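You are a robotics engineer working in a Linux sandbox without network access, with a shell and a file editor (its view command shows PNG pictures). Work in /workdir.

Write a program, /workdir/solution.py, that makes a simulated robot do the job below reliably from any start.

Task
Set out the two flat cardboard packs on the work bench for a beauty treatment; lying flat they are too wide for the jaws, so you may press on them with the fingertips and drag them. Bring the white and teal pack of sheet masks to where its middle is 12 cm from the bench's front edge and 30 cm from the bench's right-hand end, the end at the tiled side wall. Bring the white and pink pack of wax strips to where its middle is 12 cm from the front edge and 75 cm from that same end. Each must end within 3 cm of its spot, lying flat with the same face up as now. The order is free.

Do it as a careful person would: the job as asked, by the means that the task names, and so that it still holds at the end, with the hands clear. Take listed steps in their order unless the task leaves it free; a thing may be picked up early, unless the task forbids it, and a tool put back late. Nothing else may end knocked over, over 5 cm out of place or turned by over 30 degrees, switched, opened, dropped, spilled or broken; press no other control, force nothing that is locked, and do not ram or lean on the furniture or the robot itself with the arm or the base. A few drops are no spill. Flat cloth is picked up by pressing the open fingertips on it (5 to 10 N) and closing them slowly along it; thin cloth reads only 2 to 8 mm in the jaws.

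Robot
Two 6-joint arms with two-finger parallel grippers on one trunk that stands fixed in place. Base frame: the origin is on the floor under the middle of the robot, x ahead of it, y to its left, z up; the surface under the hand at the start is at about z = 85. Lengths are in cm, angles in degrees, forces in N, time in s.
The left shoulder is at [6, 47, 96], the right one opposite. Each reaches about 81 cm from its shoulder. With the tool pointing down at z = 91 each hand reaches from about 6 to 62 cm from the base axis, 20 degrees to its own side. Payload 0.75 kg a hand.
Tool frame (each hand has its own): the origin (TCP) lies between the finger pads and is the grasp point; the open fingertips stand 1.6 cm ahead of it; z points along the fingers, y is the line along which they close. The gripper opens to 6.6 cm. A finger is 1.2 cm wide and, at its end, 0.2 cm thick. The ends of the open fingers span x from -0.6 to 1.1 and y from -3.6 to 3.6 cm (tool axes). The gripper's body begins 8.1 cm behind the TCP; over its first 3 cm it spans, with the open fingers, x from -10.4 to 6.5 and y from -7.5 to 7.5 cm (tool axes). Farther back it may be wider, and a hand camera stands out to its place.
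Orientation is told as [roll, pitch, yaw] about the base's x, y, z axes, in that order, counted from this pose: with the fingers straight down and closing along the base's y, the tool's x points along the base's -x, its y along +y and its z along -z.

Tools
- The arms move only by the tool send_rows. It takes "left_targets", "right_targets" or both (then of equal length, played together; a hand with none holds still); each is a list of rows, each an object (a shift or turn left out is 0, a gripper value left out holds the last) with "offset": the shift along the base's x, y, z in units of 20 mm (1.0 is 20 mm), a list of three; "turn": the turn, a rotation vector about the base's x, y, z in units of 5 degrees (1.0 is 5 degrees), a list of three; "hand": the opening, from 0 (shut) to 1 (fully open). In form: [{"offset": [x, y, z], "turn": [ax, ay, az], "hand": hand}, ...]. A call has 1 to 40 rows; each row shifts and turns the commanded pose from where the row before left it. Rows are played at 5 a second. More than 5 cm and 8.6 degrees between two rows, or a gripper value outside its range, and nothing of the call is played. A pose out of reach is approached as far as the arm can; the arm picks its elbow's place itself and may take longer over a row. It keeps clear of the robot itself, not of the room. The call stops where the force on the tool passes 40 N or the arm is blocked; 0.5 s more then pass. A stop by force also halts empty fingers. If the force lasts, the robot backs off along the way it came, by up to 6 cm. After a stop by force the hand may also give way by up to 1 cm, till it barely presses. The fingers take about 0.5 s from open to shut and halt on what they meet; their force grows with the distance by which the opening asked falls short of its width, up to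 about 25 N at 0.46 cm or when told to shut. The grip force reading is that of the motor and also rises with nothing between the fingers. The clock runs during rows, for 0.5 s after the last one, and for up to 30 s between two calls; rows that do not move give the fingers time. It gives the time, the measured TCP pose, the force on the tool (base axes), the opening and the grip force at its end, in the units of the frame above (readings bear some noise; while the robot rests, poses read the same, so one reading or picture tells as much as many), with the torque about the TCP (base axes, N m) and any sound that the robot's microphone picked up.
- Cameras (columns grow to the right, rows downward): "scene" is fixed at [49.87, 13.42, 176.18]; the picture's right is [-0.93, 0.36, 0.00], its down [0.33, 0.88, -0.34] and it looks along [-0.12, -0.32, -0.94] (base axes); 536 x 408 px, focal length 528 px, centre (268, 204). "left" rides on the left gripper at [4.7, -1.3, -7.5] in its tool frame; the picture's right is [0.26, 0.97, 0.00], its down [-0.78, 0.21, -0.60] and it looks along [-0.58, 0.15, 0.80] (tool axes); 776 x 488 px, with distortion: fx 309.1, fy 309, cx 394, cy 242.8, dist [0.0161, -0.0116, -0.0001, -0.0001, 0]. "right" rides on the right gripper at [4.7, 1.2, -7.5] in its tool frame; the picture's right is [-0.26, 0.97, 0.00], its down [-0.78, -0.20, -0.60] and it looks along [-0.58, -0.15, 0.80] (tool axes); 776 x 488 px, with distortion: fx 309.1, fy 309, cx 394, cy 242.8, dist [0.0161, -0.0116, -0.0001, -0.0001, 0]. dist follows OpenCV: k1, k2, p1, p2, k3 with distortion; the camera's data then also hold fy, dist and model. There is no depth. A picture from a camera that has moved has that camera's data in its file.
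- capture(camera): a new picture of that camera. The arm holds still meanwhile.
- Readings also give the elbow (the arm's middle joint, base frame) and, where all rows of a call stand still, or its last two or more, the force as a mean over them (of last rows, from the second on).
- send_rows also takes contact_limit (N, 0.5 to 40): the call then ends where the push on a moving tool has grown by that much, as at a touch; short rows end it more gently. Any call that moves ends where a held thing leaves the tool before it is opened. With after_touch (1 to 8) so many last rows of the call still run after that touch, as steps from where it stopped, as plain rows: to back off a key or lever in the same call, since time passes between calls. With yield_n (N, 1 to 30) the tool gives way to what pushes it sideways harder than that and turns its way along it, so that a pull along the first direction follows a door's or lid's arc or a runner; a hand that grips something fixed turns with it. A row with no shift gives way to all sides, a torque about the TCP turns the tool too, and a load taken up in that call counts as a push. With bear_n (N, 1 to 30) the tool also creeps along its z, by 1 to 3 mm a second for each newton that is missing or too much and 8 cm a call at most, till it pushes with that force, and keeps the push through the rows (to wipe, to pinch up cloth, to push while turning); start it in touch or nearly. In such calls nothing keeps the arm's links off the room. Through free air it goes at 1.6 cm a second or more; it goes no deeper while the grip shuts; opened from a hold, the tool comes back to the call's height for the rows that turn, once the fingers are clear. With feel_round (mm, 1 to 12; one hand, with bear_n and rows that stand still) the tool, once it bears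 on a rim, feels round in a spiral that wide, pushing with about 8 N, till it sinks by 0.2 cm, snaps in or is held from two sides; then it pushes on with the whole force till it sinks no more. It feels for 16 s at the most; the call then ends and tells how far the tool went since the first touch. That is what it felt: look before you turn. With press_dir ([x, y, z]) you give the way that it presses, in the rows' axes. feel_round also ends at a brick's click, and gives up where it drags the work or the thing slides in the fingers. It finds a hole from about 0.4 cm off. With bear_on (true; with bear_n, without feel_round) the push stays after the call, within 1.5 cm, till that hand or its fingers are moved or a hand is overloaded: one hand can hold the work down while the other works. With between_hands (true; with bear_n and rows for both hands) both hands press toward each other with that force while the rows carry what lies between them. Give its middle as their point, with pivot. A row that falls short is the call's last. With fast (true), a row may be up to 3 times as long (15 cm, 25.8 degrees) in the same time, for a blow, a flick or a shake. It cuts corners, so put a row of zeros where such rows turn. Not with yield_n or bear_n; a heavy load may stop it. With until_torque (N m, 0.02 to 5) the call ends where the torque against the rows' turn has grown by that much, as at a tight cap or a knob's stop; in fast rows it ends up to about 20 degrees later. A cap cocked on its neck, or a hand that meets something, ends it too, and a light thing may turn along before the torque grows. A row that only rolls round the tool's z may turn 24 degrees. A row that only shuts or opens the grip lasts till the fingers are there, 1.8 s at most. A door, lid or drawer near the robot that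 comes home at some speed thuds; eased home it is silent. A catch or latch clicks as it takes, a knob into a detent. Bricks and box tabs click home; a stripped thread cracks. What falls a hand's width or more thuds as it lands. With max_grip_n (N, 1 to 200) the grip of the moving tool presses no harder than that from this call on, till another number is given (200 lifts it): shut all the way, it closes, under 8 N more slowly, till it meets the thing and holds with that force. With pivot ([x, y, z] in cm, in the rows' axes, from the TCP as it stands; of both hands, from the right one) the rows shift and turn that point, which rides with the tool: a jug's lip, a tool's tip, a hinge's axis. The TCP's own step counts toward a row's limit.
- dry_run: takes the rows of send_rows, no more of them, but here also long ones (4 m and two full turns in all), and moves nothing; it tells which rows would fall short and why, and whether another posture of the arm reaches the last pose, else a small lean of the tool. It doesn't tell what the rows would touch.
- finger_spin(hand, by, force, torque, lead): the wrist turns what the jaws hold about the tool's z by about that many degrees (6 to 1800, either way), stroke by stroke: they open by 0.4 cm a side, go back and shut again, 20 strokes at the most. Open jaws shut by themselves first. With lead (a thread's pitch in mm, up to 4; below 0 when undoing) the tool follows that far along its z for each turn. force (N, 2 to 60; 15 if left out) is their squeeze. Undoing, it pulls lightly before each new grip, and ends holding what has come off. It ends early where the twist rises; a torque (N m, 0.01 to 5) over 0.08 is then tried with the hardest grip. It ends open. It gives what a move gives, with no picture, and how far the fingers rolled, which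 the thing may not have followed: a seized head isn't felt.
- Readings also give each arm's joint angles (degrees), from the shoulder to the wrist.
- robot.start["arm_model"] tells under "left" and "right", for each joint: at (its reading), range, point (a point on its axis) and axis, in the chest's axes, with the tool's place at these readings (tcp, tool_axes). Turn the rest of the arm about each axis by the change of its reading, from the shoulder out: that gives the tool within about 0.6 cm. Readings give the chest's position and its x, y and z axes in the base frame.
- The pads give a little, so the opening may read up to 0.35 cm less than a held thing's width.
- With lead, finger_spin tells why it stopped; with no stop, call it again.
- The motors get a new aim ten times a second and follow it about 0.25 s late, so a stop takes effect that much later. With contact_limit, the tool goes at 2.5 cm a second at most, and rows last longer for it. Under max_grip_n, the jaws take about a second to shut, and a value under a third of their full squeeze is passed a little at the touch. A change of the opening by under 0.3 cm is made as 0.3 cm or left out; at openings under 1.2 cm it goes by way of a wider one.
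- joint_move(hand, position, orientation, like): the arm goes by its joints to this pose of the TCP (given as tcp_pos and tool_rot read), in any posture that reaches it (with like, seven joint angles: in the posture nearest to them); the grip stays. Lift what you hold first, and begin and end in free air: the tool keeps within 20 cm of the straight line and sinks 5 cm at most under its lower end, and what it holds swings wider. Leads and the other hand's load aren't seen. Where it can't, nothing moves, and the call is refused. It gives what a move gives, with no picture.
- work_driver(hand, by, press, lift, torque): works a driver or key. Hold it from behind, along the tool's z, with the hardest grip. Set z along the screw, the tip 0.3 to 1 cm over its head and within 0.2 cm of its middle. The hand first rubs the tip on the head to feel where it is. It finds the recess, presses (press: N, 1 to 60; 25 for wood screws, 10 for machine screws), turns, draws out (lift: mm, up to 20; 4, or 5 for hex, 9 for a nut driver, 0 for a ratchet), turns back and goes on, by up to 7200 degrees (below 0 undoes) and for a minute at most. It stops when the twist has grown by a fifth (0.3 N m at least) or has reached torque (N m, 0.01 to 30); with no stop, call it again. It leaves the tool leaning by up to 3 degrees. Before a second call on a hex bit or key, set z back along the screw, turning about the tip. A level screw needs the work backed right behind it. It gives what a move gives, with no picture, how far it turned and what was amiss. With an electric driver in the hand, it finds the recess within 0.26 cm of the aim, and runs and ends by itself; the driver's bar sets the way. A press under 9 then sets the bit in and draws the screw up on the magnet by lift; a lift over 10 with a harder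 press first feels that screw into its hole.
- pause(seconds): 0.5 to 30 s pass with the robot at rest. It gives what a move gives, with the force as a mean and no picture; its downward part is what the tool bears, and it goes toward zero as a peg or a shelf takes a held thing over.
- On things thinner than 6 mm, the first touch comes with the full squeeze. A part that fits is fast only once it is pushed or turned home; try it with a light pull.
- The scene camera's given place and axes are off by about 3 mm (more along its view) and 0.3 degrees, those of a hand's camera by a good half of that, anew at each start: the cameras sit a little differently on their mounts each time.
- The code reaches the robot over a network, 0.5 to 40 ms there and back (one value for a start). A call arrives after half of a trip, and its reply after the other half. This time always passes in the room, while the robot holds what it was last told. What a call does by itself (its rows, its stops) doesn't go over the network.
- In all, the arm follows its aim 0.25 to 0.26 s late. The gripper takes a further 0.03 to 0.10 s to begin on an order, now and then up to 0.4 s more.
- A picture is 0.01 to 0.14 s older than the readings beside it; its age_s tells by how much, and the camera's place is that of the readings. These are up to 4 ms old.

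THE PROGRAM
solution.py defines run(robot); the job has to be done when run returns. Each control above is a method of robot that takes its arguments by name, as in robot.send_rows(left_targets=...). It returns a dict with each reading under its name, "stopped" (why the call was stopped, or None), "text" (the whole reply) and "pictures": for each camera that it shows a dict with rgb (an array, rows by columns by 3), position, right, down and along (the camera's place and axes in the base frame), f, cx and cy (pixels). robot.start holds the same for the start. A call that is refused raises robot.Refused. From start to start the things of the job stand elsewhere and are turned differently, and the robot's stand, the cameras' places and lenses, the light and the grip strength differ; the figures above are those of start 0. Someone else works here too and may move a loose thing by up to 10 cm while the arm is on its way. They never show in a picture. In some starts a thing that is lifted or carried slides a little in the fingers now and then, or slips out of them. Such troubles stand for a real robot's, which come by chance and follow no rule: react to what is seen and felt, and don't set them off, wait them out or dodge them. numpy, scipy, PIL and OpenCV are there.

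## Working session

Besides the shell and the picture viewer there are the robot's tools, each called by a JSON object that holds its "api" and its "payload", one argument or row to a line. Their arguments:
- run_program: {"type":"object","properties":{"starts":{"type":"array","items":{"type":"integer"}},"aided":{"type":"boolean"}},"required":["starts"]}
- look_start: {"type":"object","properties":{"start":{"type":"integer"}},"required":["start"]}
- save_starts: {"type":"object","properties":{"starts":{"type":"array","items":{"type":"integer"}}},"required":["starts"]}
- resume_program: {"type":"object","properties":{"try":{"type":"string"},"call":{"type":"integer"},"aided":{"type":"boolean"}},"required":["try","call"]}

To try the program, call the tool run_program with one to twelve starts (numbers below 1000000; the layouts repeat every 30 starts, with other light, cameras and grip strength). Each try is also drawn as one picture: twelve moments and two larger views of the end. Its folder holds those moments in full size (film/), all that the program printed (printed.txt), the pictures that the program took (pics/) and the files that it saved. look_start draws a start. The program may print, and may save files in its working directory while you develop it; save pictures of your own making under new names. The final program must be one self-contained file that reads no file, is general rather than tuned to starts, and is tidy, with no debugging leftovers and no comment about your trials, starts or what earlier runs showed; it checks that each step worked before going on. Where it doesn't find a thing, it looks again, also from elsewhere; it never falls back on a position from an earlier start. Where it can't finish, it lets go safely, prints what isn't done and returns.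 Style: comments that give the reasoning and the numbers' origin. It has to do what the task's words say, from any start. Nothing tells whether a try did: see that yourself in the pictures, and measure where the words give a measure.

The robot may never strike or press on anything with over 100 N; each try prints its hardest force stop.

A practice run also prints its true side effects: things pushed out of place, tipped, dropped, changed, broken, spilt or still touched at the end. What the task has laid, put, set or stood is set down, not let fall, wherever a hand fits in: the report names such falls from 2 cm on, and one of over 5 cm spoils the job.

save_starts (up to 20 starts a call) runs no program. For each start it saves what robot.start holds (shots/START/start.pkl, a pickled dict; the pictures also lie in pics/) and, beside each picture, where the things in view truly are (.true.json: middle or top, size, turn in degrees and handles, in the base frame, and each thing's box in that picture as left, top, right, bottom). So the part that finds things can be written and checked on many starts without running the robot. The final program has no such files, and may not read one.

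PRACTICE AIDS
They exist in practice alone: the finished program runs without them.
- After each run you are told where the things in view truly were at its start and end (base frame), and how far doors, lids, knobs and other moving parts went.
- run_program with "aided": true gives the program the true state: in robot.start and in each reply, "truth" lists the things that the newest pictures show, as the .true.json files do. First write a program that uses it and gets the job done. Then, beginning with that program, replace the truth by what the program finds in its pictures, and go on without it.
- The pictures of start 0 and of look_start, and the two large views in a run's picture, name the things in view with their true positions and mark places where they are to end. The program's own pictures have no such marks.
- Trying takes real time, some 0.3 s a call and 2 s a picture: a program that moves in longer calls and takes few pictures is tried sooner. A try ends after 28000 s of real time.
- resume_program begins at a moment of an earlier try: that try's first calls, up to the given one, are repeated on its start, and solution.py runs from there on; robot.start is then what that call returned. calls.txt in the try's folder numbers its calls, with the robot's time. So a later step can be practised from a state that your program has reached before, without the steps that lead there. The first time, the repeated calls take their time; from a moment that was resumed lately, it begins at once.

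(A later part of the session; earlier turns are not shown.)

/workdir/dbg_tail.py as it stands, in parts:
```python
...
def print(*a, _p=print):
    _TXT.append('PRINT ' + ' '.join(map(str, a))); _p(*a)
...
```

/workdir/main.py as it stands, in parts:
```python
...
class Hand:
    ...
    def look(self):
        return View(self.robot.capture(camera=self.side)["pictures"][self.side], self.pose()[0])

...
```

View /workdir/runs/018_start1033/film.png

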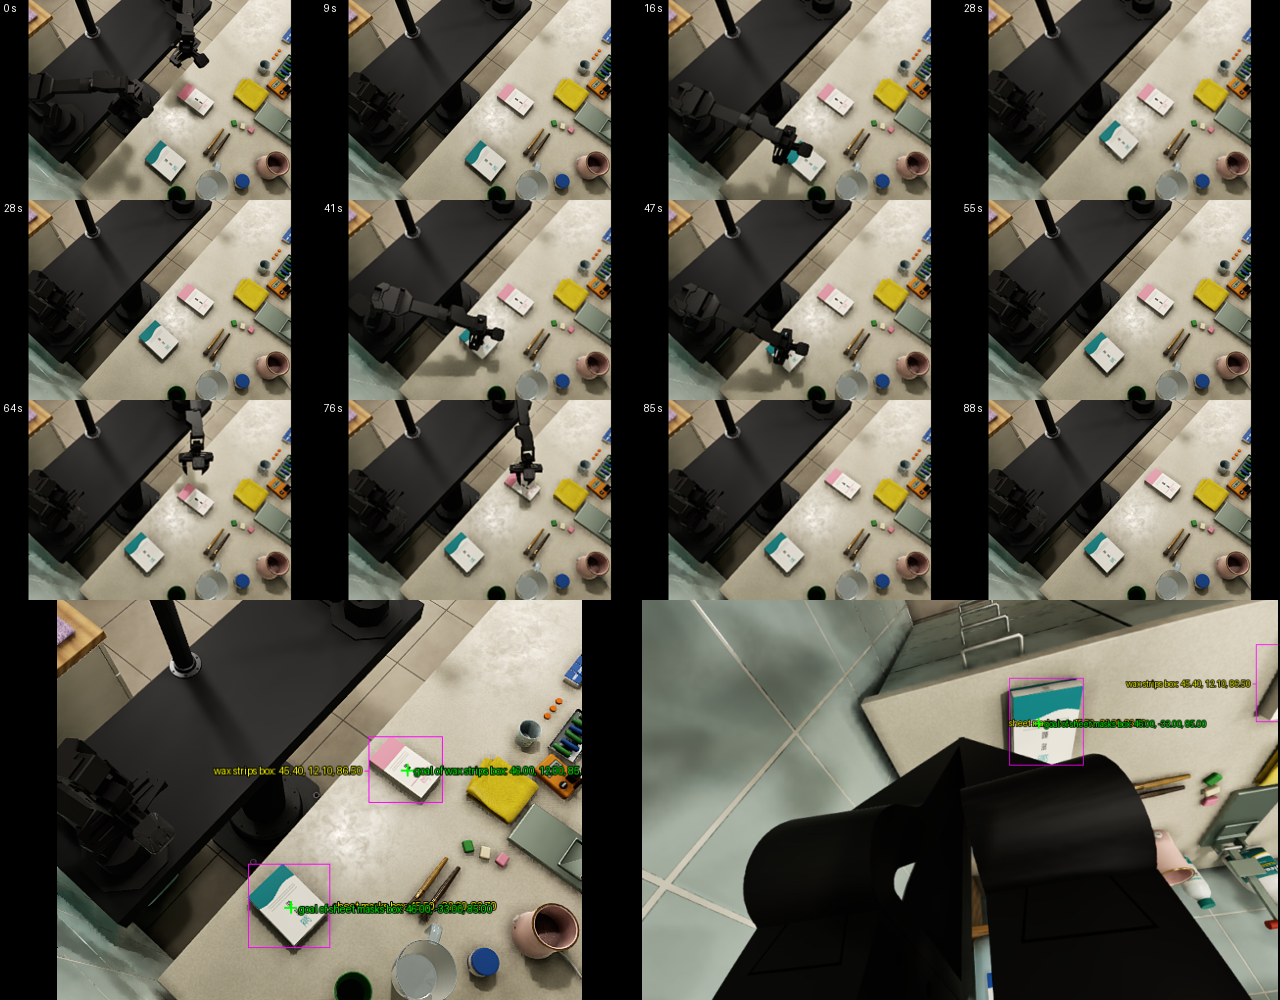

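View /workdir/runs/019_start1044/film.png

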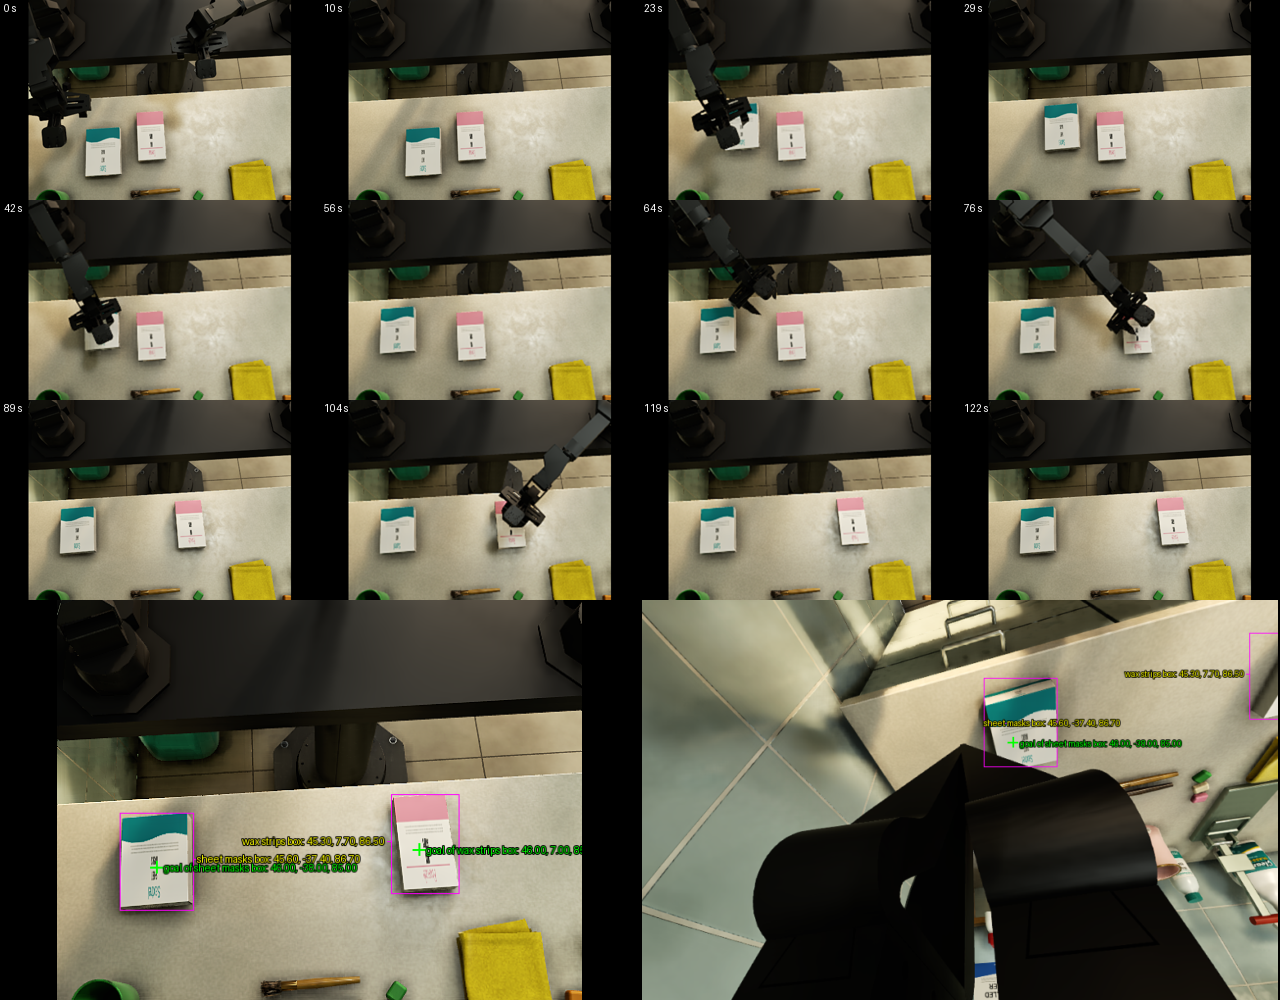

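View /workdir/runs/019_start1046/film.png

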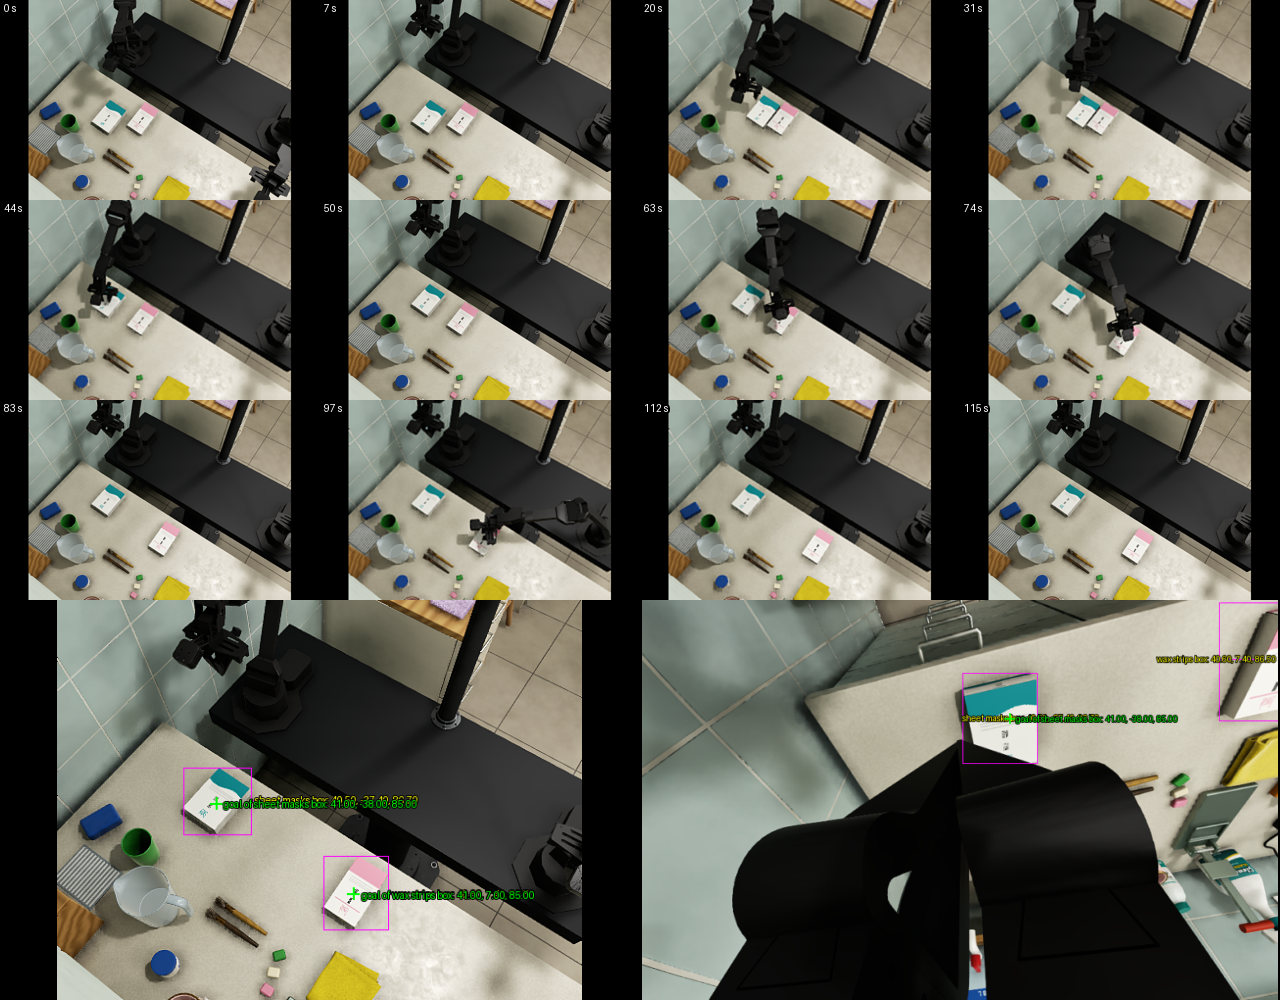

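```bash
cd /workdir && python3 - <<'E'
from PIL import Image
import json,glob
rows=[]
for s in ['018_start1033','019_start1044','019_start1046']:
    fs=sorted(glob.glob(f'runs/{s}/pics/*_right.png'))
    print(s,[f.split('/')[-1] for f in fs[:7]])
    ims=[]
    for f in fs[2:4]:
        j=json.load(open(f.replace('.png','.json')))
        print('  ',f.split('/')[-1],j.get('position'))
        ims.append(Image.open(f).convert('RGB').resize((582,366)))
    rows.append(ims)
W=Image.new('RGB',(582*2,366*3))
for i,r in enumerate(rows):
    for k,im in enumerate(r): W.paste(im,(582*k,366*i))
W.save('/tmp/look.png')
E
head -14 runs/018_start1033/calls.txt; cmp main.py solution.py && cmp solution.py runs/019_start1049/solution.py && echo same; grep -n -i -E "open\(|truth|imwrite|pickle|start [0-9]|trial" solution.py
```

```text
018_start1033 ['000_right.png', '005_right.png', '008_right.png', '010_right.png', '013_right.png', '017_right.png', '020_right.png']
   008_right.png [42.4, -32.91, 106.62]
   010_right.png [49.91, -29.85, 99.69]
019_start1044 ['000_right.png', '005_right.png', '008_right.png', '010_right.png', '013_right.png', '017_right.png', '020_right.png']
   008_right.png [40.3, -31.56, 106.79]
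   010_right.png [47.73, -29.23, 99.68]
019_start1046 ['000_right.png', '005_right.png', '008_right.png', '010_right.png', '013_right.png', '016_right.png', '019_right.png']
   008_right.png [35.39, -33.61, 106.66]
   010_right.png [42.81, -31.59, 99.79]
1 5.6 s send_rows
2 9.1 s send_rows
3 9.1 s capture
4 10.2 s capture
5 16.4 s send_rows
6 16.4 s capture
7 19.5 s send_rows
8 19.5 s capture
9 22.1 s send_rows
10 22.1 s capture
11 27.7 s send_rows
12 27.7 s capture
13 28.8 s capture
14 34.8 s send_rows
same
```

View /tmp/look.png

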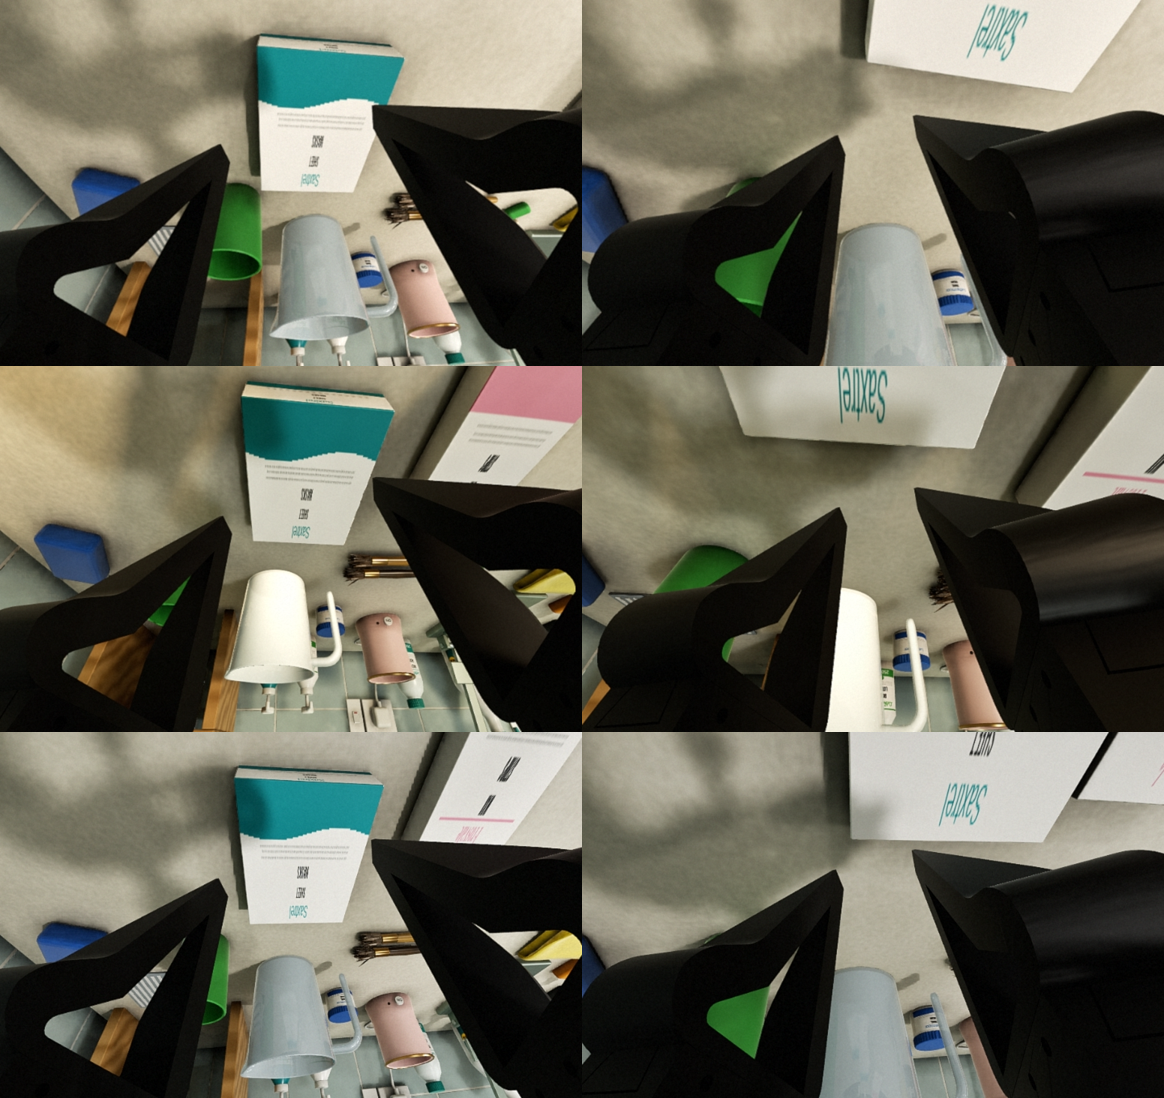

